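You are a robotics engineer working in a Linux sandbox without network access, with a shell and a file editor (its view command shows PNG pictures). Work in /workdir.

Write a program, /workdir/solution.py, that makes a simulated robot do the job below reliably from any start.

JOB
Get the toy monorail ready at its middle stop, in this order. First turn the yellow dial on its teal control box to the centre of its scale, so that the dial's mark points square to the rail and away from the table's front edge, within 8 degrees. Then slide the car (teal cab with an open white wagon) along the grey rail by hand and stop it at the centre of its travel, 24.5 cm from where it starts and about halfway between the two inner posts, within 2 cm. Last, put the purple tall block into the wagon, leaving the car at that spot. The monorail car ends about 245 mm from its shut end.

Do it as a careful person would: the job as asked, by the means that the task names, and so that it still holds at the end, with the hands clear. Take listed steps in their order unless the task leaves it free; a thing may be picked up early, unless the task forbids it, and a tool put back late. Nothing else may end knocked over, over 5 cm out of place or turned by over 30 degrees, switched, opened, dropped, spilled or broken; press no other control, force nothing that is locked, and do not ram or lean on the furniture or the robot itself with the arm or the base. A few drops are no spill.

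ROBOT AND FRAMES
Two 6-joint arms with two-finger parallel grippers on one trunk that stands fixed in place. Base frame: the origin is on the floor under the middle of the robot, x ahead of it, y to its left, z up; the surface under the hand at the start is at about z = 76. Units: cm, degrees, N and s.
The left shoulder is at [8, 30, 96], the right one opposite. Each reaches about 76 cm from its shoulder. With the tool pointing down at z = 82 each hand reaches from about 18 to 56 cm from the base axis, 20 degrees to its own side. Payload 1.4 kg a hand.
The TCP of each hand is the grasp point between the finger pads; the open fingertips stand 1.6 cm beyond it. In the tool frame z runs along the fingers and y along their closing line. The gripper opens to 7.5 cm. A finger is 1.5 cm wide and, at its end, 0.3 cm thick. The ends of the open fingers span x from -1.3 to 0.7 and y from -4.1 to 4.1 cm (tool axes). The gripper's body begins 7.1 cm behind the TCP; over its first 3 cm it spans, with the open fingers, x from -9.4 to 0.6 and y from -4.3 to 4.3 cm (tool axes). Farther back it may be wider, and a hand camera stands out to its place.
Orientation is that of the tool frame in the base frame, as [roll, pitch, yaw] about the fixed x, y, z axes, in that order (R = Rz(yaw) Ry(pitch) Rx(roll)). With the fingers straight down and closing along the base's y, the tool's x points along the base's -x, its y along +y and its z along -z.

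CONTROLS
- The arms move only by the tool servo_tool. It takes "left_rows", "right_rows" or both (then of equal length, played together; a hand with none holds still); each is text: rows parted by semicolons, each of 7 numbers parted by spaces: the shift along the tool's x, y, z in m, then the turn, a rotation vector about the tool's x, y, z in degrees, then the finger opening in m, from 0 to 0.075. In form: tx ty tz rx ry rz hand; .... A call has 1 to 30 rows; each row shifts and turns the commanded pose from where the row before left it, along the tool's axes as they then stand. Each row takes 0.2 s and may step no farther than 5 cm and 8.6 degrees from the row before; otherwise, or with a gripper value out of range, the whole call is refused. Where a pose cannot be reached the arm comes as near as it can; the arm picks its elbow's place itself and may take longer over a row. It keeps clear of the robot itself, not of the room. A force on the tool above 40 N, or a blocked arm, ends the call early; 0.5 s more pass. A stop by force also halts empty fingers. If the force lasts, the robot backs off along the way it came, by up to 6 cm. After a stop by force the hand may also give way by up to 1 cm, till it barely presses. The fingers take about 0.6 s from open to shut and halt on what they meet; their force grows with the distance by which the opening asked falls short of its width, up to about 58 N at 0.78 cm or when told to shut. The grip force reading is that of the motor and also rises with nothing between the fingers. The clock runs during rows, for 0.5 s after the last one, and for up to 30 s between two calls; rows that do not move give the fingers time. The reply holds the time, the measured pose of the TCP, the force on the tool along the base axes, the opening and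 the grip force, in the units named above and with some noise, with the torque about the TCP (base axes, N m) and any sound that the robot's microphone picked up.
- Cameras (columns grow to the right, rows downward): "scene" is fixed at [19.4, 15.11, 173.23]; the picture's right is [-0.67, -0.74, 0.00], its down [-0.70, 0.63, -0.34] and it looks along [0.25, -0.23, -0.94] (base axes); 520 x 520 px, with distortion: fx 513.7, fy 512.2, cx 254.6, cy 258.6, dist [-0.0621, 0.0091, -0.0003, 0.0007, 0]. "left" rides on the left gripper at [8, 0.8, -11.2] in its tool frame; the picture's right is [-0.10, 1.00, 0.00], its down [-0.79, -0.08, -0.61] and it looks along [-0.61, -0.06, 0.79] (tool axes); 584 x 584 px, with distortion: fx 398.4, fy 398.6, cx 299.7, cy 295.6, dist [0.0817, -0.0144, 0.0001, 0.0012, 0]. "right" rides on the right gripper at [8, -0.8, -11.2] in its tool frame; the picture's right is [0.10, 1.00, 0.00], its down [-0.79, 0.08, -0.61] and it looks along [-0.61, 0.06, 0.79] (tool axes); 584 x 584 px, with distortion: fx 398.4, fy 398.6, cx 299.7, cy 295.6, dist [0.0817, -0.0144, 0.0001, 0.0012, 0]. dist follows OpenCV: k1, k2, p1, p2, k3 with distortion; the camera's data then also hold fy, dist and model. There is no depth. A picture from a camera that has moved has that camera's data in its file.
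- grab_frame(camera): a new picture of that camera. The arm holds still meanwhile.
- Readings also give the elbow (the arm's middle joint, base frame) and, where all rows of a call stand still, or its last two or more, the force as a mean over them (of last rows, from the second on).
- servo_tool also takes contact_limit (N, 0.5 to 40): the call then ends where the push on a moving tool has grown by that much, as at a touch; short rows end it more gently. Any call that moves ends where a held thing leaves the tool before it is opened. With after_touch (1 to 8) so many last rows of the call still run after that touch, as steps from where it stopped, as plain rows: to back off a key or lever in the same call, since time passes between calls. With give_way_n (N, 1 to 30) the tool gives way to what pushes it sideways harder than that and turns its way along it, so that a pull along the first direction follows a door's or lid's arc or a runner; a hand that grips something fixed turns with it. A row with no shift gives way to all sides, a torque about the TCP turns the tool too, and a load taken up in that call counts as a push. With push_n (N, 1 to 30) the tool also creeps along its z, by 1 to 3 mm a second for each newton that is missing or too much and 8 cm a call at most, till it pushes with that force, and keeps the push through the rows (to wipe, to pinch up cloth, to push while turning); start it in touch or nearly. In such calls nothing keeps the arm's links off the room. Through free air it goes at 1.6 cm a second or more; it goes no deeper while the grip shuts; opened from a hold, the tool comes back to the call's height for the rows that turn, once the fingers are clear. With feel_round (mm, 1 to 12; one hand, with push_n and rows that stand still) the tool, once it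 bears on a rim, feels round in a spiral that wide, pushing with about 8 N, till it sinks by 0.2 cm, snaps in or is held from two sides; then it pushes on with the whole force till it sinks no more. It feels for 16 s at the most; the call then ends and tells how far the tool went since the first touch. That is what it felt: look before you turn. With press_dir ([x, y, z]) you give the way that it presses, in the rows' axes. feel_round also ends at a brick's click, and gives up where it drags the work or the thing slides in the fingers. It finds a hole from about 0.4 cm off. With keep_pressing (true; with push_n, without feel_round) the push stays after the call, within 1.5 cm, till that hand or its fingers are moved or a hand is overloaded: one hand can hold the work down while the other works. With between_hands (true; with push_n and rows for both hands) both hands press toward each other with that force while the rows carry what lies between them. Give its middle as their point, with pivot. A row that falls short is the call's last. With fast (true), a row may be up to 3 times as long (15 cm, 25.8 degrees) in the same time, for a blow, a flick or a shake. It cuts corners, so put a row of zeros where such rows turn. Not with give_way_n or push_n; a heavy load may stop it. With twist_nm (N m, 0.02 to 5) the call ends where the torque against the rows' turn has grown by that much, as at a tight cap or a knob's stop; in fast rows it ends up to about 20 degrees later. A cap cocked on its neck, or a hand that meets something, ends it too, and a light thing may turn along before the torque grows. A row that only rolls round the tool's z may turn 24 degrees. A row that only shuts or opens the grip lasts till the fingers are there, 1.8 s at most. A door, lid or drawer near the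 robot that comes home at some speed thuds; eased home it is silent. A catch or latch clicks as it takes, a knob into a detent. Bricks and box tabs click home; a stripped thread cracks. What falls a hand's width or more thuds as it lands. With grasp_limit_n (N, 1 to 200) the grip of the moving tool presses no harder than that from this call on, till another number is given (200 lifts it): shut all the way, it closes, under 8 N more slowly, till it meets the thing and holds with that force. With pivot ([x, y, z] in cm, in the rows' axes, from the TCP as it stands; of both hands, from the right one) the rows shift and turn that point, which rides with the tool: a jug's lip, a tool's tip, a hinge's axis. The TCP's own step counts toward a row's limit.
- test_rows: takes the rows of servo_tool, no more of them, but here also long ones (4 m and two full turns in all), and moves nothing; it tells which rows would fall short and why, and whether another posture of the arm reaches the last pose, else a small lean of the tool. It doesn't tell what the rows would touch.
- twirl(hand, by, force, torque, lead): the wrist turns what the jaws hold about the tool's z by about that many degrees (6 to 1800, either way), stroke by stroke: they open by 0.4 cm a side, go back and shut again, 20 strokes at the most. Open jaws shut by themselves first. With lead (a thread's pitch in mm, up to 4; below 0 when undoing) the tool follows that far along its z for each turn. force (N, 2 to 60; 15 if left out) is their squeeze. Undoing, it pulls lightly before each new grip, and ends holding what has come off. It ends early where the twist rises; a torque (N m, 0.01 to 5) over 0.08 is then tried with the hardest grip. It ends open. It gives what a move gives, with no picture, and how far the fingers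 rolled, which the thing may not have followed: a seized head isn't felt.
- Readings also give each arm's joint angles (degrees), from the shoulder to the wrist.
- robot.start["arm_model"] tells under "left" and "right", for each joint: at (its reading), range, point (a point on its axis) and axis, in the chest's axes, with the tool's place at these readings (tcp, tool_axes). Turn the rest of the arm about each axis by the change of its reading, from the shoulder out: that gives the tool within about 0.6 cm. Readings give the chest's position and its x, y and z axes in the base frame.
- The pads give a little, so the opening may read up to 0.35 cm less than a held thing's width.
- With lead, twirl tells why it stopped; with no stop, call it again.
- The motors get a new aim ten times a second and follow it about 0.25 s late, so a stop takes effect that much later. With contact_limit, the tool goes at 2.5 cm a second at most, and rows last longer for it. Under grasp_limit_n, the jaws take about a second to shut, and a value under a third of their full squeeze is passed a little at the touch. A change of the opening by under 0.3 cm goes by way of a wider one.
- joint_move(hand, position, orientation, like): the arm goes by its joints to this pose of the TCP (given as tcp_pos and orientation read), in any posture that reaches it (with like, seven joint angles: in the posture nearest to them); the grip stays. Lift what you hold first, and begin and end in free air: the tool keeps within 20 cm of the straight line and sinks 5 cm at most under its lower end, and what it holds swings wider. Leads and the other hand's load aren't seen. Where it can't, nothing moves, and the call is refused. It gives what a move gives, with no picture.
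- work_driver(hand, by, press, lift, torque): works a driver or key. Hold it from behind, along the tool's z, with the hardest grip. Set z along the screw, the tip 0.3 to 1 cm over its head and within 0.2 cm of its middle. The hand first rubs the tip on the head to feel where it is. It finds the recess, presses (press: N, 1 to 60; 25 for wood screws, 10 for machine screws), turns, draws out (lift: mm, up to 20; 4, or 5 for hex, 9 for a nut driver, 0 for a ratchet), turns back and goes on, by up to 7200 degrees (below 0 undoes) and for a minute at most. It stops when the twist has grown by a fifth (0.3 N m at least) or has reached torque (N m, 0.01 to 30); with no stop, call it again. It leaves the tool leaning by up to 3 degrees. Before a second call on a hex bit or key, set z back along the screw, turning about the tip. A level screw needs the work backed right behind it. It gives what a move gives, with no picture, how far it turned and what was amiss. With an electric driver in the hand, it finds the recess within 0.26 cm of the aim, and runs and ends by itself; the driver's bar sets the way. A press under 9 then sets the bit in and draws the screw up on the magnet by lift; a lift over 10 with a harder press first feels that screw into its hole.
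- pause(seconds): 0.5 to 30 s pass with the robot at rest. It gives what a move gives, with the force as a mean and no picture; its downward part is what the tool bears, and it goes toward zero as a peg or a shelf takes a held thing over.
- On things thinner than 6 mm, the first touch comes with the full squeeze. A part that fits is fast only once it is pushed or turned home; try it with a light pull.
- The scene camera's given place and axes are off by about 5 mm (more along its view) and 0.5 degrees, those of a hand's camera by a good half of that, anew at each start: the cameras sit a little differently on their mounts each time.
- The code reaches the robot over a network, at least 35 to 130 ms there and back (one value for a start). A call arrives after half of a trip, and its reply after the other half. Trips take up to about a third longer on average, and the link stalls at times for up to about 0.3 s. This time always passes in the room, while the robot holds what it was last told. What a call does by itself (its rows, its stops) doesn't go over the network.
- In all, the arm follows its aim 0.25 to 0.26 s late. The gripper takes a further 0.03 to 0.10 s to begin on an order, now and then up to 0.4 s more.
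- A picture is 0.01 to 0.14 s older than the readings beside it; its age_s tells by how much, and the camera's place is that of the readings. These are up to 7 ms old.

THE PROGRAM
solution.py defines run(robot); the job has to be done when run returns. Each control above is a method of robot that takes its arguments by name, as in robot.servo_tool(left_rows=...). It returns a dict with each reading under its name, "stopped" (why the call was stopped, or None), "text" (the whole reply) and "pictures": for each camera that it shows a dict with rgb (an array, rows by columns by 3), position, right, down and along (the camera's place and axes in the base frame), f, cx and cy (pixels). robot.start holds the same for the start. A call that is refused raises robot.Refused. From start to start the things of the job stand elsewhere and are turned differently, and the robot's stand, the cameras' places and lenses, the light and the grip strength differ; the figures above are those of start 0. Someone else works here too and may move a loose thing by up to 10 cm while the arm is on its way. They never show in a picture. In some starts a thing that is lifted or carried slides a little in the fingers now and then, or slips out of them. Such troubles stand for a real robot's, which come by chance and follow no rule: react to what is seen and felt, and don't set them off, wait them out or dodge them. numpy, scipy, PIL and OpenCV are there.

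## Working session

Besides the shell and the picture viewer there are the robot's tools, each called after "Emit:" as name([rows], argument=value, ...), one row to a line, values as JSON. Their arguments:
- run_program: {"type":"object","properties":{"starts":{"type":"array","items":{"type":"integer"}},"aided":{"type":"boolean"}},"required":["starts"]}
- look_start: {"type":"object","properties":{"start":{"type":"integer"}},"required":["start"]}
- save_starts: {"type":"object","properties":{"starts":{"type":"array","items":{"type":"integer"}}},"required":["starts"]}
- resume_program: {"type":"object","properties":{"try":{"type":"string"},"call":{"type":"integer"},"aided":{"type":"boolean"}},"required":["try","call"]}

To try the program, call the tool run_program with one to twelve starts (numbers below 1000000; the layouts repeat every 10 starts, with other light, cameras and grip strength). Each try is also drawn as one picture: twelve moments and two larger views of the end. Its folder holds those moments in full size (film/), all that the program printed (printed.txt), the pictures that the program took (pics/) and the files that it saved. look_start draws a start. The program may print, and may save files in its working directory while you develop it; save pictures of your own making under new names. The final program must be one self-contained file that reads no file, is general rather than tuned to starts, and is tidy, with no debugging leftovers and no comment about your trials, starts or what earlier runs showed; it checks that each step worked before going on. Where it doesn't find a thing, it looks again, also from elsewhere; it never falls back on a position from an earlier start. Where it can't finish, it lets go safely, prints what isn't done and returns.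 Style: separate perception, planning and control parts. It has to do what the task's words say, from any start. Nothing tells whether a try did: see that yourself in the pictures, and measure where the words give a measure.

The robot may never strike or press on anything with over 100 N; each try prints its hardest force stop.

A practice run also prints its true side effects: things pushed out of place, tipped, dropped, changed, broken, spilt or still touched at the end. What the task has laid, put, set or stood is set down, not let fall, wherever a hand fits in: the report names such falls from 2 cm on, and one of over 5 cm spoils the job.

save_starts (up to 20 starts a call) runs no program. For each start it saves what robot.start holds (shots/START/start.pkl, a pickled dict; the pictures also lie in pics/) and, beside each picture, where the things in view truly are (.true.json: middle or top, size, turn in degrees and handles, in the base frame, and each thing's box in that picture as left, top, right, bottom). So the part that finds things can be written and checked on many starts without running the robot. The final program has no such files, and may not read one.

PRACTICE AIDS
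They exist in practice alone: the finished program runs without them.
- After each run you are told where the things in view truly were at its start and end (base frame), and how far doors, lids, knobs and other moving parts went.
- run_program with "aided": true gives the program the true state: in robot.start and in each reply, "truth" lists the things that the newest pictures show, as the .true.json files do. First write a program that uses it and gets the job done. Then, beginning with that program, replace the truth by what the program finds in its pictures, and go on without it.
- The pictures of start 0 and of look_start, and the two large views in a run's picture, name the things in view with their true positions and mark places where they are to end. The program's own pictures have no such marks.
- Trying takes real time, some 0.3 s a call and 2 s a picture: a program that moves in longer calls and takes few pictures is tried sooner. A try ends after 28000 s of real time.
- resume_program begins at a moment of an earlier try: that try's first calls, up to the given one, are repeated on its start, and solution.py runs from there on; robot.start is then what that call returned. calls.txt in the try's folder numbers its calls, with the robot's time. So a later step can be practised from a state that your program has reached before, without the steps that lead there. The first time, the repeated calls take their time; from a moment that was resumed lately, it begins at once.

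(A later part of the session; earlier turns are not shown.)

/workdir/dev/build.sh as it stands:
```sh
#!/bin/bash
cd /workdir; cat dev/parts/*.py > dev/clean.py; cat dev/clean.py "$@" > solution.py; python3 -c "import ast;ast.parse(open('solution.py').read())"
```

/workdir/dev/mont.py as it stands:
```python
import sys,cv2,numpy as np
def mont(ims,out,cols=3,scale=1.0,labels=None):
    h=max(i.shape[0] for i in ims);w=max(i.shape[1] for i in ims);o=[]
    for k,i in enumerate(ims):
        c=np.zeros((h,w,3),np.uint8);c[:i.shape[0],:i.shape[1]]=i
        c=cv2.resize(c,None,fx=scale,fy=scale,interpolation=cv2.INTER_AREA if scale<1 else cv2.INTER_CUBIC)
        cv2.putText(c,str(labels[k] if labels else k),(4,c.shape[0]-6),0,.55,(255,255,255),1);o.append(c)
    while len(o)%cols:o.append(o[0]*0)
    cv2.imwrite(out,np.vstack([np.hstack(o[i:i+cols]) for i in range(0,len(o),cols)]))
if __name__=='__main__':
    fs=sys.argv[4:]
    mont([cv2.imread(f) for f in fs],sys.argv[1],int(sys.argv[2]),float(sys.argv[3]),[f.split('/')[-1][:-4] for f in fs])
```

```bash
cd /workdir && cat dev/parts/5_job.py; ls runs | tail -15
```

```text
# ---------------------------------------------------------------------------------------------------
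# The job's steps
# ---------------------------------------------------------------------------------------------------

def required(value, complaint):
    if value is None:
        raise Setback(complaint)
    return value


class Job:
    """Each step checks its own result and raises a Setback if that is wanting; it may then be run again."""

    def __init__(self, robot):
        self.robot = robot
        self.arms = [Arm(robot, "left"), Arm(robot, "right")]
        self.site = None
        self.held = self.taken_from = None

    def persist(self, step, tries):
        for attempt in range(1, tries + 1):
            try:
                step()
                return True
            except (Setback, self.robot.Refused) as setback:
                print(f"{step.__name__}, attempt {attempt}: {setback}")
        return False

    def make_room(self, working=None):
        for arm in self.arms:
            if arm is not working:
                arm.park()

    # The monorail

    def scene(self):
        self.make_room()
        return View(self.robot.grab_frame(camera="scene")["pictures"]["scene"])

    def overviews(self):
        """Views over the table from the hands."""
        for arm, spread, tilt in itertools.product(self.arms, (0, -20, -40), (25, 42)):
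            self.make_room(arm)
            arm.travel(plan_overview(arm, spread, tilt))
            yield arm.look()

    def survey(self):
        """Finds the monorail, and counts the car's travel from where the scene camera sees it now."""
        scene = self.scene()
        finds = map(find_monorail, itertools.chain([scene], self.overviews()))
        rail = required(next((rail for rail in finds if rail is not None), None), "the monorail is not in sight")
        cab = find_cab(scene, rail)
        if cab is not None:
            rail = shifted(rail, (cab - to_world(rail, np.mean(CAB, 0))) * (1, 1, 0))
        self.site = Site(rail, find_table_edge(scene, rail))
        self.site.clutter = find_clutter(scene, self.site, with_block=True)

    def survey_car(self):
        """Measures the car's place from above; if the car is hidden there, the hand's measure stands."""
        view, site = self.scene(), self.site
        cab = find_cab(view, site.rail)
        if cab is not None:
            site.rail = make_pose(site.rail[:3, 3], turn(bearing(cab - site.rail[:3, 3]) * UP))
            site.travel = to_local(site.rail, cab)[0] - np.mean(CAB, 0)[0]
        return view

    # The dial

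    def sight_dial(self, arm):
        """Corrects the arm by the control box and gives the dial's angle, if its mark is seen."""
        view = arm.look()
        box = find_near(view, BOX_SHAPE, self.site.rail)
        if box.match < 0.7:
            return None
        arm.relocate(box.pose, self.site.rail)
        return read_dial(view, box.pose)

    def inspect_dial(self, arm, grip):
        """The dial's angle, seen from above the grip or, failing that, from elsewhere."""
        for height, angle in ((6, 0), (4.5, 20), (4.5, -20)):
            arm.settle(shifted(swung(grip, self.site.rail[:3, 3], angle), height * UP), 0.4)
            reading = self.sight_dial(arm)
            if reading is not None:
                return reading
        raise Setback("the dial's mark is not in sight")

    def turn_dial(self, arm, grip, angle):
        axis = self.site.rail[:3, 3]
        start = swung(grip, axis, angle / 2)
        arm.set_fingers(DIAL_OPENING)
        arm.move(shifted(start, 3 * UP))
        arm.lower(start)
        arm.pinch(2 * DIAL_RADIUS, DIAL_SQUEEZE)
        arm.move(*(swung(arm.pose, axis, -part * angle) for part in np.linspace(0, 1, 3 + int(abs(angle) / 3))[1:]))
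        arm.set_fingers(FULLY_OPEN)
        arm.move(shifted(arm.pose, 3.5 * UP))

    def centre_dial(self):
        arm, grip = required(plan_dial_grip(self.arms, self.site), "the dial is out of reach")
        arm.set_fingers(FULLY_OPEN)
        self.make_room(arm)
        arm.travel(shifted(grip, 7 * UP))
        self.sight_dial(arm)
        angle = self.inspect_dial(arm, grip)
        for _ in range(3):
            if abs(angle) > DIAL_AIM:
                self.turn_dial(arm, grip, angle)
                angle = self.inspect_dial(arm, grip)
        if abs(angle) > DIAL_LIMIT:
            raise Setback("the dial does not stay at its centre")
        print(f"The dial stands {abs(angle):.1f} degrees from the centre of its scale.")

    # The car

    def sight_car(self, arm, view, moved=False):
        """Corrects the arm by the car or, along the rail if the car may have moved, the car by the arm."""
        car = measure_car(view, self.site.car)
        if car is None:
            return False
        if moved:
            wall = (WAGON[0][0], 0, WAGON[1][2])
            self.site.travel = to_local(self.site.rail, to_world(car, wall))[0] - wall[0]
        arm.relocate(car, self.site.car)
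        return True

    def find_car(self, arm):
        """Corrects the arm by the car, drawing back for another look if need be."""
        if not self.sight_car(arm, arm.look()):
            arm.move(shifted(arm.pose, 3 * self.site.rail[:3, 1]))
            if not self.sight_car(arm, arm.look()):
                raise Setback("the car is not in sight")

    def choose_pusher(self, way):
        """An arm that reaches the car, if possible the one nearest to the goal, and its pose before the push."""
        for arm in handiest_first(self.arms, self.site, replace(self.site, travel=GOAL_TRAVEL).wagon_floor):
            start = plan_push(arm, self.site, self.site.travel, way, gap=1.2)
            if start is not None:
                return arm, start
        raise Setback("the car is out of reach")

    def push_car(self):
        site, way = self.site, np.sign(GOAL_TRAVEL - self.site.travel)
        arm, start = self.choose_pusher(way)
        arm.set_fingers(FULLY_OPEN)
        arm.travel(shifted(plan_approach(site, start)[1], site.rail[:3, :3] @ (2, 1, 1)))
        self.find_car(arm)
        arm.set_fingers(0.1)
        arm.settle(shifted(start, 2.5 * UP), 0.3)
        self.sight_car(arm, arm.look())
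        arm.lower(start)
        gap = 0.5
        for stop in plan_stops(site.travel):
            pose = plan_push(arm, site, stop, way, gap)
            if pose is None:
                break
            arm.move(pose, gently=True)
            site.travel = expected = stop + (arm.pose - pose)[:3, 3] @ site.rail[:3, 0]
            followed = self.sight_car(arm, arm.look(), moved=True) and abs(site.travel - expected) < 1.2
            if not followed or arm.pose[2, 3] - pose[2, 3] > 0.9:
                break
            gap = np.clip(gap + way * (site.travel - expected), 0, 1.5)
        arm.move(shifted(arm.pose, 1.5 * UP - way * site.rail[:3, 0]))

    def slide_car(self):
        self.survey_car()
        for allowed in (TRAVEL_AIM, TRAVEL_AIM, TRAVEL_LIMIT):
            if abs(self.site.travel - GOAL_TRAVEL) > allowed:
                self.push_car()
                self.survey_car()
        if abs(self.site.travel - GOAL_TRAVEL) > TRAVEL_LIMIT:
            raise Setback("the car is not at its stop")
        print(f"The car stands {self.site.travel:.1f} cm from its shut end.")

    def keep_car_at_stop(self):
        if abs(self.site.travel - GOAL_TRAVEL) > TRAVEL_LIMIT:
            self.slide_car()

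    # The block

    def survey_block(self):
        """Where the scene camera sees the block, or None; it also notes the loose things round it."""
        view, site = self.survey_car(), self.site
        site.clutter = find_clutter(view, site, with_block=False)
        return spot_block(view, site)

    def seek_block(self, arm):
        """Looks where the scene camera sees the block, then over the table along the rail."""
        spotted, site = self.survey_block(), self.site
        places = [spotted.pose[:3, 3]] if spotted else []
        places += list(to_world(site.car, [(x, y, 1.5) for x in (13, 28, -2, -17) for y in (1, 10)]))
        arm.set_fingers(FULLY_OPEN)
        for place in places:
            lookout = plan_lookout(arm, place)
            if lookout is not None:
                arm.travel(lookout)
                if abs(to_local(site.rail, place)[1]) < 4:
                    self.sight_car(arm, arm.look())
                block = measure_block(arm.look(), site)
                if block:
                    return self.grounded(arm, block)
        raise Setback("the purple block is not in sight")

    @staticmethod
    def grounded(arm, block):
        """Corrects the heights of hand and block, if the block rests on the table."""
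        error = block.pose[2, 3] - block.shape.size[2] / 2 - TABLE_HEIGHT
        true = shifted(block.pose, -error * UP) if abs(error) < 2.5 else block.pose
        arm.relocate(block.pose, true)
        return replace(block, pose=true)

    def sight_block(self, arm, block):
        seen = follow_block(arm.look(), block, self.site)
        return self.grounded(arm, required(seen, "the block is not where it was"))

    def pick_block(self, arm, block):
        choice = required(plan_pick(arm, self.site, block), "the block is out of reach")
        grip, held = grip_on(block, *choice)
        arm.set_fingers(held.shape.size[1] + PICK_PLAY)
        arm.travel(shifted(grip, 4.5 * UP))
        block = self.sight_block(arm, block)
        arm.settle(shifted(grip_on(block, *choice)[0], 2.2 * UP), 0.3, gently=True)
        grip, held = grip_on(self.sight_block(arm, block), *choice)
        arm.lower(grip)
        arm.pinch(held.shape.size[1], BLOCK_SQUEEZE)
        self.held, self.taken_from, arm.carrying = held, arm.reading, True

    def sight_load(self, arm):
        """Notes how the block now lies in the fingers; tells whether the arm could be corrected by the car."""
        view = arm.look()
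        self.held = measure_load(view, arm.pose, self.held) or self.held
        return self.sight_car(arm, view)

    def seat(self, arm):
        rotation = required(plan_seat(arm, self.site, self.held), "the wagon is out of reach")
        return seat_pose(self.site, rotation, self.held)

    def place_block(self, arm):
        site = self.site
        before, lookout = plan_approach(site, self.seat(arm))
        arm.move(plan_lift(site, arm.pose, before, arm.width), before, lookout)
        if not self.sight_load(arm):
            self.find_car(arm)
        rotation = self.seat(arm)[:3, :3]
        for height in (3.3, 2.1):
            arm.settle(shifted(seat_pose(site, rotation, self.held), height * UP), 0.3, gently=True)
            self.sight_load(arm)
        seat = seat_pose(site, rotation, self.held)
        arm.settle(shifted(seat, 2 * UP), 0.25, gently=True)
        for _ in range(2):
            arm.lower(seat)
            self.sight_car(arm, arm.look())
            if arm.pose[2, 3] - seat[2, 3] < 0.4:
                break
        if not site.holds(replace(self.held, pose=arm.pose @ self.held.pose)):
            raise Setback("the block does not go down into the wagon")
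        arm.release()

    def deliver_block(self, arm):
        """Sets the held block into the wagon, at a second go if need be, and checks it from above."""
        try:
            self.place_block(arm)
        except Setback as setback:
            if not arm.carrying:
                raise
            print(f"place_block: {setback}")
            self.place_block(arm)
        if not self.site.holds(required(self.survey_block(), "the block is not in sight from above")):
            raise Setback("the block is not in the wagon")

    def put_back(self, arm):
        """Sets the held block down where it was taken."""
        arm.relocate(arm.pose, arm.reading)
        arm.travel(shifted(self.taken_from, 4 * UP))
        arm.lower(shifted(self.taken_from, 0.3 * UP))
        arm.release()

    def load_block(self):
        arm = handiest_first(self.arms, self.site, self.site.wagon_floor)[0]
        if arm.carrying:
            self.put_back(arm)
        block = self.seek_block(arm)
        if not self.site.holds(block):
            self.pick_block(arm, block)
            self.deliver_block(arm)
        print(f"The block is in the wagon, and the car {self.site.travel:.1f} cm from its shut end.")

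    # The end

    def clear_hands(self):
        for arm in self.arms:
            if arm.carrying:
                self.put_back(arm)
            elif arm.opening == 0:
                arm.release()
        self.make_room()


def run(robot):
    job = Job(robot)
    steps = [(job.survey, 2, "finding the monorail"),
             (job.centre_dial, 3, "centring the dial"),
             (job.slide_car, 3, "sliding the car to its stop"),
             (job.load_block, 10, "putting the block into the wagon"),
             (job.keep_car_at_stop, 2, "checking the car's place with its load")]
    try:
        while steps and job.persist(*steps[0][:2]):
            steps.pop(0)
    finally:
        undone = [name for _, _, name in steps]
        if not job.persist(job.clear_hands, 3):
            undone.append("clearing the hands")
        print("Not done: " + ", ".join(undone) if undone else "The job is done.")
011_start8
012_start22
012_start25
013_start21
013_start26
014_start1029
014_start130
014_start241
014_start352
014_start463
014_start574
014_start685
014_start796
014_start807
014_start918
```

```bash
cd /workdir && sed -i '317s/for _, area, pixels/for _, _, pixels/' dev/parts/2_perception.py && sed -n 315,324p dev/parts/2_perception.py && cat runs/014_start1029/printed.txt runs/014_start463/printed.txt | head -40; python3 dev/summ.py runs/014_start1029 runs/014_start463
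```

```text
def find_cab(view, rail):
    """The middle of the cab's roof in the scene view; None if it isn't in plain sight."""
    for _, _, pixels in view.blobs("teal", CAB[1][2]):
        middle, roof = view.top_face("teal", pixels, CAB[1][2])
        travel, aside, _ = to_local(rail, middle) - np.mean(CAB, 0)
        extent = np.sqrt(12) * to_local(rail, roof).std(0)[:2]
        if abs(aside) < 3 and -3 < travel < FULL_TRAVEL + 3 and np.allclose(extent, np.ptp(CAB, axis=0)[:2], atol=0.6):
            return middle
    return None

The dial stands 0.7 degrees from the centre of its scale.
The car stands 23.6 cm from its shut end.
The block is in the wagon, and the car 23.7 cm from its shut end.
The job is done.
cpu 10
The dial stands 1.0 degrees from the centre of its scale.
The car stands 23.9 cm from its shut end.
The block is in the wagon, and the car 24.1 cm from its shut end.
The job is done.
cpu 9
014_start1029 scene [36.2 15.6] [36.1 15.6] pick [37.5 16. ] load (-0.4, 0.92) (-0.37, 0.93) (-0.32, 0.93) F16 []
014_start463 scene [39.6 15.6] [39.6 15.6] pick [39.9 15.7] load (0.07, 0.91) (0.07, 0.92) (0.13, 0.91) F14 []
```

```bash
cd /workdir && ls runs/014_start1029; cut -c1-150 runs/014_start1029/calls.txt | sed -n 1,160p | awk '{print}' | cut -c1-70
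```

```text
calls.txt
film
film.png
log.pkl
pics
printed.txt
solution.py
1 1.1 s servo_tool
2 4.3 s servo_tool
3 5.3 s servo_tool
4 8.3 s servo_tool
5 8.4 s grab_frame
6 13.1 s servo_tool
7 14.1 s servo_tool
8 15.2 s pause
9 15.3 s grab_frame
10 16.9 s servo_tool
11 17.9 s pause
12 18.0 s grab_frame
13 19.5 s servo_tool
14 20.9 s servo_tool
15 22.0 s servo_tool
16 23.0 s servo_tool
17 23.9 s servo_tool
18 26.3 s servo_tool
19 29.9 s servo_tool
20 32.0 s servo_tool
21 33.2 s servo_tool
22 34.8 s servo_tool
23 35.8 s pause
24 35.9 s grab_frame
25 37.0 s servo_tool
26 40.6 s servo_tool
27 40.7 s grab_frame
28 46.6 s servo_tool
29 47.7 s pause
30 47.8 s grab_frame
31 50.1 s servo_tool
32 51.5 s servo_tool
33 52.6 s pause
34 53.4 s servo_tool
35 54.5 s pause
36 54.6 s grab_frame
37 55.8 s servo_tool
38 56.6 s servo_tool
39 57.4 s servo_tool
40 58.2 s servo_tool
41 59.9 s servo_tool
42 61.0 s pause
43 61.1 s grab_frame
44 62.2 s servo_tool
45 63.2 s servo_tool
46 69.6 s servo_tool
47 69.7 s grab_frame
48 71.4 s servo_tool
49 77.4 s servo_tool
50 78.5 s pause
51 78.6 s grab_frame
52 80.2 s servo_tool
53 81.8 s servo_tool
54 82.7 s servo_tool
55 83.7 s pause
56 83.9 s grab_frame
57 85.0 s servo_tool
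58 86.1 s pause
59 87.3 s servo_tool
60 88.1 s servo_tool
61 89.8 s servo_tool
62 90.9 s pause
63 91.0 s grab_frame
64 92.8 s servo_tool
65 93.8 s pause
66 93.9 s grab_frame
67 95.0 s servo_tool
68 96.2 s servo_tool
69 102.6 s servo_tool
70 102.6 s grab_frame
71 104.3 s servo_tool
72 110.4 s servo_tool
73 111.5 s pause
74 111.6 s grab_frame
75 113.5 s servo_tool
76 114.9 s servo_tool
77 116.0 s pause
78 116.1 s grab_frame
79 117.2 s servo_tool
80 118.3 s pause
81 119.5 s servo_tool
82 120.4 s servo_tool
83 121.4 s servo_tool
84 123.1 s servo_tool
85 124.2 s pause
86 124.3 s grab_frame
87 126.1 s servo_tool
88 127.2 s pause
89 127.2 s grab_frame
90 130.1 s servo_tool
91 131.2 s pause
92 131.2 s grab_frame
93 134.1 s servo_tool
94 135.1 s pause
95 135.2 s grab_frame
96 138.1 s servo_tool
97 139.2 s pause
98 139.3 s grab_frame
99 140.9 s servo_tool
100 142.0 s pause
101 142.1 s grab_frame
102 143.2 s servo_tool
103 144.6 s servo_tool
104 150.4 s servo_tool
105 150.5 s grab_frame
106 150.7 s grab_frame
107 152.3 s servo_tool
108 156.3 s servo_tool
109 157.4 s pause
110 157.5 s grab_frame
111 160.4 s servo_tool
112 163.4 s servo_tool
113 165.0 s servo_tool
114 166.1 s pause
115 166.8 s servo_tool
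116 167.9 s pause
117 168.0 s grab_frame
118 169.5 s servo_tool
119 170.6 s pause
120 171.5 s servo_tool
121 172.6 s pause
122 173.6 s pause
123 173.7 s grab_frame
124 174.8 s servo_tool
125 175.7 s servo_tool
126 176.6 s servo_tool
127 177.5 s servo_tool
128 178.3 s servo_tool
129 180.3 s servo_tool
130 183.6 s servo_tool
131 184.6 s pause
132 184.7 s grab_frame
133 187.5 s servo_tool
134 188.6 s pause
135 188.7 s grab_frame
136 190.3 s servo_tool
137 191.4 s pause
138 191.5 s grab_frame
139 193.2 s servo_tool
140 194.1 s servo_tool
141 194.9 s servo_tool
142 196.0 s pause
143 196.1 s grab_frame
144 197.6 s servo_tool
145 199.5 s servo_tool
146 200.6 s pause
147 201.6 s servo_tool
148 202.6 s servo_tool
149 208.4 s servo_tool
150 208.5 s grab_frame
```

```bash
cd /workdir && cat dev/rp.sh dev/replay.py dev/rec.py; cat dev/pv.py
```

```text
#!/bin/bash
# rp.sh RUN FROM TO
cd /workdir; python3 dev/replay.py $1 -v $4 2>&1 | sed 's/  */ /g; s/\[ /[/g; s/ \]/]/g' | awk -v a=${2:-0} -v b=${3:-9999} '{ if ($1 ~ /^[0-9]+$/) n=$1; if (n>=a && n<=b) print }' | cut -c1-220
"""replay.py RUN [-v] [-cur]: replays a log with the run's own program; prints calls, draws fits."""
import sys,pickle,numpy as np,cv2,inspect,re,types,os
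sys.path.insert(0,'/workdir/dev')
from mont import mont
np.set_printoptions(precision=2,suppress=True,linewidth=200)
def loadmod(path):
    src=open(path).read().split('import pickle as _pk')[0]
    m=types.ModuleType('sol');sys.modules['sol']=m;exec(compile(src,path,'exec'),m.__dict__);return m
def draw(S,view,sights):
    im=np.ascontiguousarray(np.clip(view.rgb,0,255).astype(np.uint8))
    im=(255*(im/255.)**0.7).astype(np.uint8)
    for s in sights:
        p=S.to_world(s.pose,s.shape.edge_points)
        p=p[~s.shape.hides(view,s.pose,p)]
        for q in view.project(p):
            x,y=np.round(q).astype(int)
            if 0<=x<im.shape[1] and 0<=y<im.shape[0]: im[y,x]=(255,0,255) if s.shape.colour=='teal' else (0,255,0)
    return im
class End(BaseException): pass
def replay(run,verbose=False,path=None,patch=None):
    log=pickle.load(open(run+'/log.pkl','rb'));S=loadmod(path or run+'/solution.py')
    if patch: patch(S)
    st=dict(i=0,job=None);views=[]
    class R:
        start=log[0][2]
        class Refused(Exception):pass
        def __getattr__(s,n):
            def f(**k):
                st['i']+=1
                if st['i']>=len(log): raise End
                m,kk,o=log[st['i']]
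                if m!=n: print('DIVERGED at',st['i'],m,n); raise End
                if isinstance(o,str): raise R.Refused(o)
                names=[fr.function for fr in inspect.stack(0) if 'replay' not in fr.filename and fr.function not in('_sc','run','persist','_play','<module>')][::-1]
                st['ctx']='>'.join(names)
                if verbose and n!='grab_frame':
                    job=st['job'];side=st.get('side','left') if n=='pause' else 'left' if 'left_rows' in k else 'right';st['side']=side;arm=[a for a in job.arms if a.side==side][0]
                    want=arm.pose.copy()
                    for row in k.get(side+'_rows','').split(';'):
                        if row.strip():
                            v=np.array(row.split(),float);want=want@S.make_pose(v[:3]*100,S.turn(v[3:6]))
                    old=arm.reply;arm.reply=o;P=arm.pose;arm.reply=old
                    F=job.site.rail if job.site else np.eye(4)
                    if n!='pause' or np.linalg.norm((P-want)[:3,3])>0.1: print(f"{st['i']:3d} {o['time']:6.1f} {side[0]} {st['ctx'][-34:]} p{S.to_local(F,P[:3,3])} e{(P-want)[:3,3]@F[:3,:3]} F{np.round(np.array(o[side+'_wrist_force'])@F[:3,:3]).astype(int)} w{o[side+'_width']} {o['stopped'] or ''}", *re.findall(r'(?im)^.*sound.*$|^.*heard.*$',o['text']))
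                return o
            return f
    ji=S.Job.__init__
    def init(self,r): st['job']=self;ji(self,r)
    S.Job.__init__=init
    look=S.Arm.look
    def lk(self,*a,**k):
        v=look(self,*a,**k);v.info=dict(i=st['i'],ctx=st['ctx'],pose=self.pose,reading=self.reading,width=self.width,side=self.side,rail=st['job'].site.rail if st['job'].site else None,travel=st['job'].site.travel if st['job'].site else 0);v.s=[];views.append(v);return v
    S.Arm.look=lk
    sc=S.Job.scene
    def scn(self):
        v=sc(self);v.info=dict(i=st['i'],ctx=st['ctx'],side='scene');v.s=[];views.append(v);return v
    S.Job.scene=scn
    depth=[0]
    def hook(name):
        fn=getattr(S,name)
        def g(view,*a,**k):
            depth[0]+=1
            try: o=fn(view,*a,**k)
            finally: depth[0]-=1
            if depth[0]==0 and hasattr(view,'s'):
                if o is not None: view.s.append(o)
                if verbose:
                    F=st['job'].site.rail if st['job'].site else np.eye(4)
                    if o is None: print(f"{st['i']:3d}    {name}: None")
                    else:
                        L=np.linalg.inv(F)@o.pose;print(f"{st['i']:3d}    {name} {o.shape.colour} {o.shape.size if o.shape.colour=='purple' else round(st['job'].site.travel,2) if st['job'].site else ''} at {L[:3,3]} rot {np.round(S.turn_vector(L[:3,:3]),1)} match {o.match:.2f}")
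            return o
        setattr(S,name,g)
    for n in('fit','find_near','measure_block','spot_block','measure_load'):
        if hasattr(S,n): hook(n)
    try: S.run(R())
    except End: pass
    return S,st['job'],views,log
if __name__=='__main__':
    run=sys.argv[1]
    S,job,views,log=replay(run,'-v' in sys.argv,'/workdir/dev/clean.py' if '-cur' in sys.argv else None)
    os.makedirs('/tmp/v',exist_ok=True);os.system('rm -f /tmp/v/*')
    ims=[draw(S,v,v.s) for v in views]
    for v,im in zip(views,ims): cv2.imwrite(f"/tmp/v/{v.info['i']:03d}.png",im[...,::-1])
    if '-v' not in sys.argv: print([(v.info['i'],v.info['ctx'].split('>')[-2]) for v in views])


import pickle as _pk, time as _tm
class _Rec:
    def __init__(s,r): s._r=r; s.start=r.start; s.Refused=r.Refused; s.log=[('start',{},r.start)]
    def __getattr__(s,n):
        def f(**k):
            try: o=getattr(s._r,n)(**k)
            except s.Refused as e: s.log.append((n,k,str(e))); raise
            s.log.append((n,k,o)); return o
        return f
_run=run
def run(robot):
    r=_Rec(robot)
    try: _run(r)
    finally: _pk.dump(r.log,open('log.pkl','wb')); print('cpu',round(_tm.process_time()))
"""pv.py CTX RUN...: montage of the views whose context matches, one row per run."""
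import sys,io,contextlib;sys.path.insert(0,'/workdir/dev')
from replay import *
rows=[]
for run in sys.argv[2:]:
    with contextlib.redirect_stdout(io.StringIO()): S,job,views,log=replay(run)
    r=[]
    for v in views:
        if re.search(sys.argv[1],v.info['ctx']):
            s=[S.replace(x,pose=v.info['pose']@x.pose) if np.linalg.norm(x.pose[:3,3])<10 else x for x in v.s]
            im=draw(S,v,s)[...,::-1]
            im=cv2.resize(im[:340,60:524] if v.info['side']!='scene' else im[120:500],(300,220),interpolation=cv2.INTER_AREA)
            r.append(cv2.putText(im,f"{run.split('start')[1]}:{v.info['i']}",(2,12),0,.45,(0,0,255),1))
    rows+=[r[i:i+6] for i in range(0,len(r),6)]
n=max(map(len,rows));cv2.imwrite('/tmp/m.png',np.vstack([np.hstack(r+[r[0]*0]*(n-len(r))) for r in rows]))
```

```bash
cd /workdir && dev/rp.sh runs/014_start1029 27 104 2>&1 | cut -c1-220 | head -120
```

```text
 28 46.6 l slide_car>push_car>travel p[10.06 2.87 15.85] e[0.06 -0.15 0.85] F[1 10 -2] w7.49 
 30 find_near teal -0.0 at [0.48 -0.87 0.45] rot [-3.7 0.1 -1.3] match 0.86
 31 50.1 l slide_car>push_car>set_fingers p[9.45 2.84 15.71] e[0.02 -0.12 0.06] F[-1 5 -1] w0.0 
 32 51.5 l slide_car>push_car>settle>move p[8.08 0.29 12.55] e[0.01 0.22 0.4] F[1 6 0] w0.0 
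 34 53.4 l slide_car>push_car>settle>move p[8.02 -0.12 12.05] e[0.01 -0.02 -0.26] F[1 11 -2] w0.0 
 36 find_near teal -0.0 at [-0.16 -0.13 0.24] rot [-0.5 -0.9 1.] match 0.90
 37 55.8 l ide_car>push_car>lower>settle>move p[7.99 -0.45 10.55] e[0.01 -0.42 -0.01] F[0 -3 2] w0.0 
 38 56.6 l ide_car>push_car>lower>settle>move p[7.91 -0.22 10.25] e[-0.09 -0.1 -0.32] F[0 -3 1] w0.0 
 39 57.4 l ide_car>push_car>lower>settle>move p[7.94 0.09 9.51] e[-0.05 0.18 -0.34] F[0 -10 0] w0.0 
 40 58.2 l ide_car>push_car>lower>settle>move p[8.01 -0.02 9.54] e[0.01 0.12 -0.29] F[0 -8 -1] w0.0 
 41 59.9 l slide_car>push_car>move p[10.42 -0.27 10.95] e[-0.29 -0.1 1.13] F[-1 7 0] w0.0 
 43 find_near teal 1.72 at [0.47 0.21 0.14] rot [0.4 1. -0.9] match 0.92
 44 62.2 l slide_car>push_car>move p[9.9 -0.18 12.16] e[0.51 0.22 -0.27] F[2 15 -2] w0.0 
 45 63.2 l >make_room>park>travel>settle>move p[9.89 -0.29 14.97] e[-0.01 0.07 -0.03] F[1 8 -2] w0.0 
 46 69.6 l ey_car>scene>make_room>park>travel p[30.77 64.73 20.11] e[1.43 0.15 -4.13] F[3 0 1] w0.0 
 48 71.4 l slide_car>push_car>set_fingers p[30.68 64.64 20.11] e[-0.11 -0.09 0.] F[3 0 1] w7.48 
 49 77.4 l slide_car>push_car>travel p[10.25 2.54 15.57] e[-1.27 0.03 4.71] F[1 9 -1] w7.48 
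 51 find_near teal 0.22 at [0.57 -0.07 -0.33] rot [0. -0. -0.3] match 0.87
 52 80.2 l slide_car>push_car>set_fingers p[9.9 2.63 15.95] e[0.04 -0.02 0.03] F[0 7 -1] w0.0 
 53 81.8 l slide_car>push_car>settle>move p[8.37 -0.47 12.59] e[0.07 -0.5 0.41] F[2 14 -1] w0.0 
 54 82.7 l slide_car>push_car>settle>move p[8.25 -0.19 12.01] e[0.04 -0.04 -0.37] F[0 -7 2] w0.0 
 56 find_near teal 0.22 at [0.03 -0.18 0.18] rot [-0.6 -1.2 1.3] match 0.89
 57 85.0 l ide_car>push_car>lower>settle>move p[8.22 0.14 9.75] e[0.02 0.22 -0.84] F[0 -13 0] w0.0 
 59 87.3 l ide_car>push_car>lower>settle>move p[8.2 -0.13 10.26] e[-0.04 0.09 -0.28] F[-1 -13 -1] w0.0 
 60 88.1 l ide_car>push_car>lower>settle>move p[8.21 -0.22 10.12] e[-0. -0.09 0.26] F[0 -7 -1] w0.0 
 61 89.8 l slide_car>push_car>move p[10.45 -0.11 9.8] e[-0.46 0.02 0.03] F[-1 -8 0] w0.0 
 63 find_near teal 1.75 at [1.71 -0.06 0.04] rot [0.4 0.1 0.1] match 0.93
 64 92.8 l slide_car>push_car>move p[12.9 -0.31 10.65] e[-0.04 -0.18 1.33] F[-1 5 0] w0.0 
 66 find_near teal 4.17 at [4. 0.16 -0.04] rot [0.2 0.3 -0.4] match 0.91
 67 95.0 l slide_car>push_car>move p[12.59 -0.33 11.77] e[0.66 0.17 -0.47] F[1 10 -1] w0.0 
 68 96.2 l >make_room>park>travel>settle>move p[12.58 -0.47 15.19] e[-0.04 0.07 0.2] F[1 10 -2] w0.0 
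 69 102.6 l ey_car>scene>make_room>park>travel p[30.67 64.79 20.1] e[0.35 0.49 -3.96] F[6 1 2] w0.0 
 71 104.3 l slide_car>push_car>set_fingers p[30.58 64.68 20.06] e[-0.13 -0.09 -0.04] F[2 1 2] w7.49 
 72 110.4 l slide_car>push_car>travel p[13.77 2.65 15.64] e[-0.1 -0.13 4.6] F[-1 12 -2] w7.49 
 74 find_near teal 3.49 at [3.79 0.1 -0.22] rot [0. 0.6 -1.] match 0.87
 75 113.5 l slide_car>push_car>set_fingers p[13.32 2.72 15.98] e[0.05 0.01 -0.02] F[1 4 0] w0.0 
 76 114.9 l slide_car>push_car>settle>move p[11.48 -0.42 12.11] e[-0.08 -0.48 0.3] F[1 16 -2] w0.0 
 78 find_near teal 3.49 at [3.33 -0.14 0.16] rot [-0.5 -1. 1.1] match 0.89
 79 117.2 l ide_car>push_car>lower>settle>move p[11.42 0.06 9.91] e[-0.06 0.18 -1.33] F[0 -6 1] w0.0 
 81 119.5 l ide_car>push_car>lower>settle>move p[11.49 -0.22 10.91] e[-0.03 0.03 -0.26] F[0 -13 0] w0.0 
 82 120.4 l ide_car>push_car>lower>settle>move p[11.49 -0.24 10.52] e[0.01 -0.13 0.32] F[0 -10 1] w0.0 
 83 121.4 l ide_car>push_car>lower>settle>move p[11.43 -0.11 9.48] e[-0.04 -0.02 -0.02] F[0 -11 0] w0.0 
 84 123.1 l slide_car>push_car>move p[13.91 -0.22 10.11] e[-0.28 -0.08 0.8] F[-1 5 -1] w0.0 
 86 find_near teal 5.21 at [5.12 -0.01 0.1] rot [0.2 0.1 0.1] match 0.91
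 87 126.1 l slide_car>push_car>move p[16.15 -0.15 9.88] e[-0.11 -0.05 0.56] F[-1 8 -1] w0.0 
 89 find_near teal 7.37 at [7.38 -0.03 -0.12] rot [-0.1 -0.2 0.1] match 0.93
 90 130.1 l slide_car>push_car>move p[21.21 -0.23 9.49] e[-0.07 -0.17 0.25] F[-1 5 0] w0.0 
 92 find_near teal 12.41 at [12.6 0.1 -0.02] rot [0.3 -0.1 -0.3] match 0.92
 93 134.1 l slide_car>push_car>move p[26.16 -0.15 9.35] e[0.03 -0.13 0.14] F[-3 7 2] w0.0 
 95 find_near teal 17.53 at [17.52 0.16 0.1] rot [0.3 0.1 -0.3] match 0.94
 96 138.1 l slide_car>push_car>move p[31.22 -0.07 9.19] e[0.09 -0.1 0.01] F[0 0 0] w0.0 
 98 find_near teal 22.59 at [22.7 -0.01 -0.09] rot [0.2 -0.4 0.3] match 0.93
 99 140.9 l slide_car>push_car>move p[33.02 -0.01 8.74] e[-0.07 -0.04 -0.45] F[1 -5 1] w0.0 
101 find_near teal 24.43 at [24.69 -0.01 0.09] rot [-0.1 -0.1 0.1] match 0.93
102 143.2 l slide_car>push_car>move p[32.57 0.22 9.05] e[0.5 0.34 -1.1] F[7 -13 -2] w0.0 
103 144.6 l >make_room>park>travel>settle>move p[32.45 0.21 14.92] e[-0.32 0.35 -0.07] F[-2 5 -3] w0.0 
104 150.4 l ey_car>scene>make_room>park>travel p[30.86 64.47 19.94] e[0.14 0.3 -3.93] F[5 0 1] w0.0 
The car stands 23.6 cm from its shut end.
```

```bash
cd /workdir && dev/build.sh && cmp solution.py dev/clean.py && grep -nE "pickle|open\(|truth|_Rec|inject|imwrite|TODO|debug" solution.py; tail -18 solution.py; wc -l solution.py; awk 'length>120' solution.py | wc -l
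```

```text
        self.make_room()


def run(robot):
    job = Job(robot)
    steps = [(job.survey, 2, "finding the monorail"),
             (job.centre_dial, 3, "centring the dial"),
             (job.slide_car, 3, "sliding the car to its stop"),
             (job.load_block, 10, "putting the block into the wagon"),
             (job.keep_car_at_stop, 2, "checking the car's place with its load")]
    try:
        while steps and job.persist(*steps[0][:2]):
            steps.pop(0)
    finally:
        undone = [name for _, _, name in steps]
        if not job.persist(job.clear_hands, 3):
            undone.append("clearing the hands")
        print("Not done: " + ", ".join(undone) if undone else "The job is done.")
1297 solution.py
0
```

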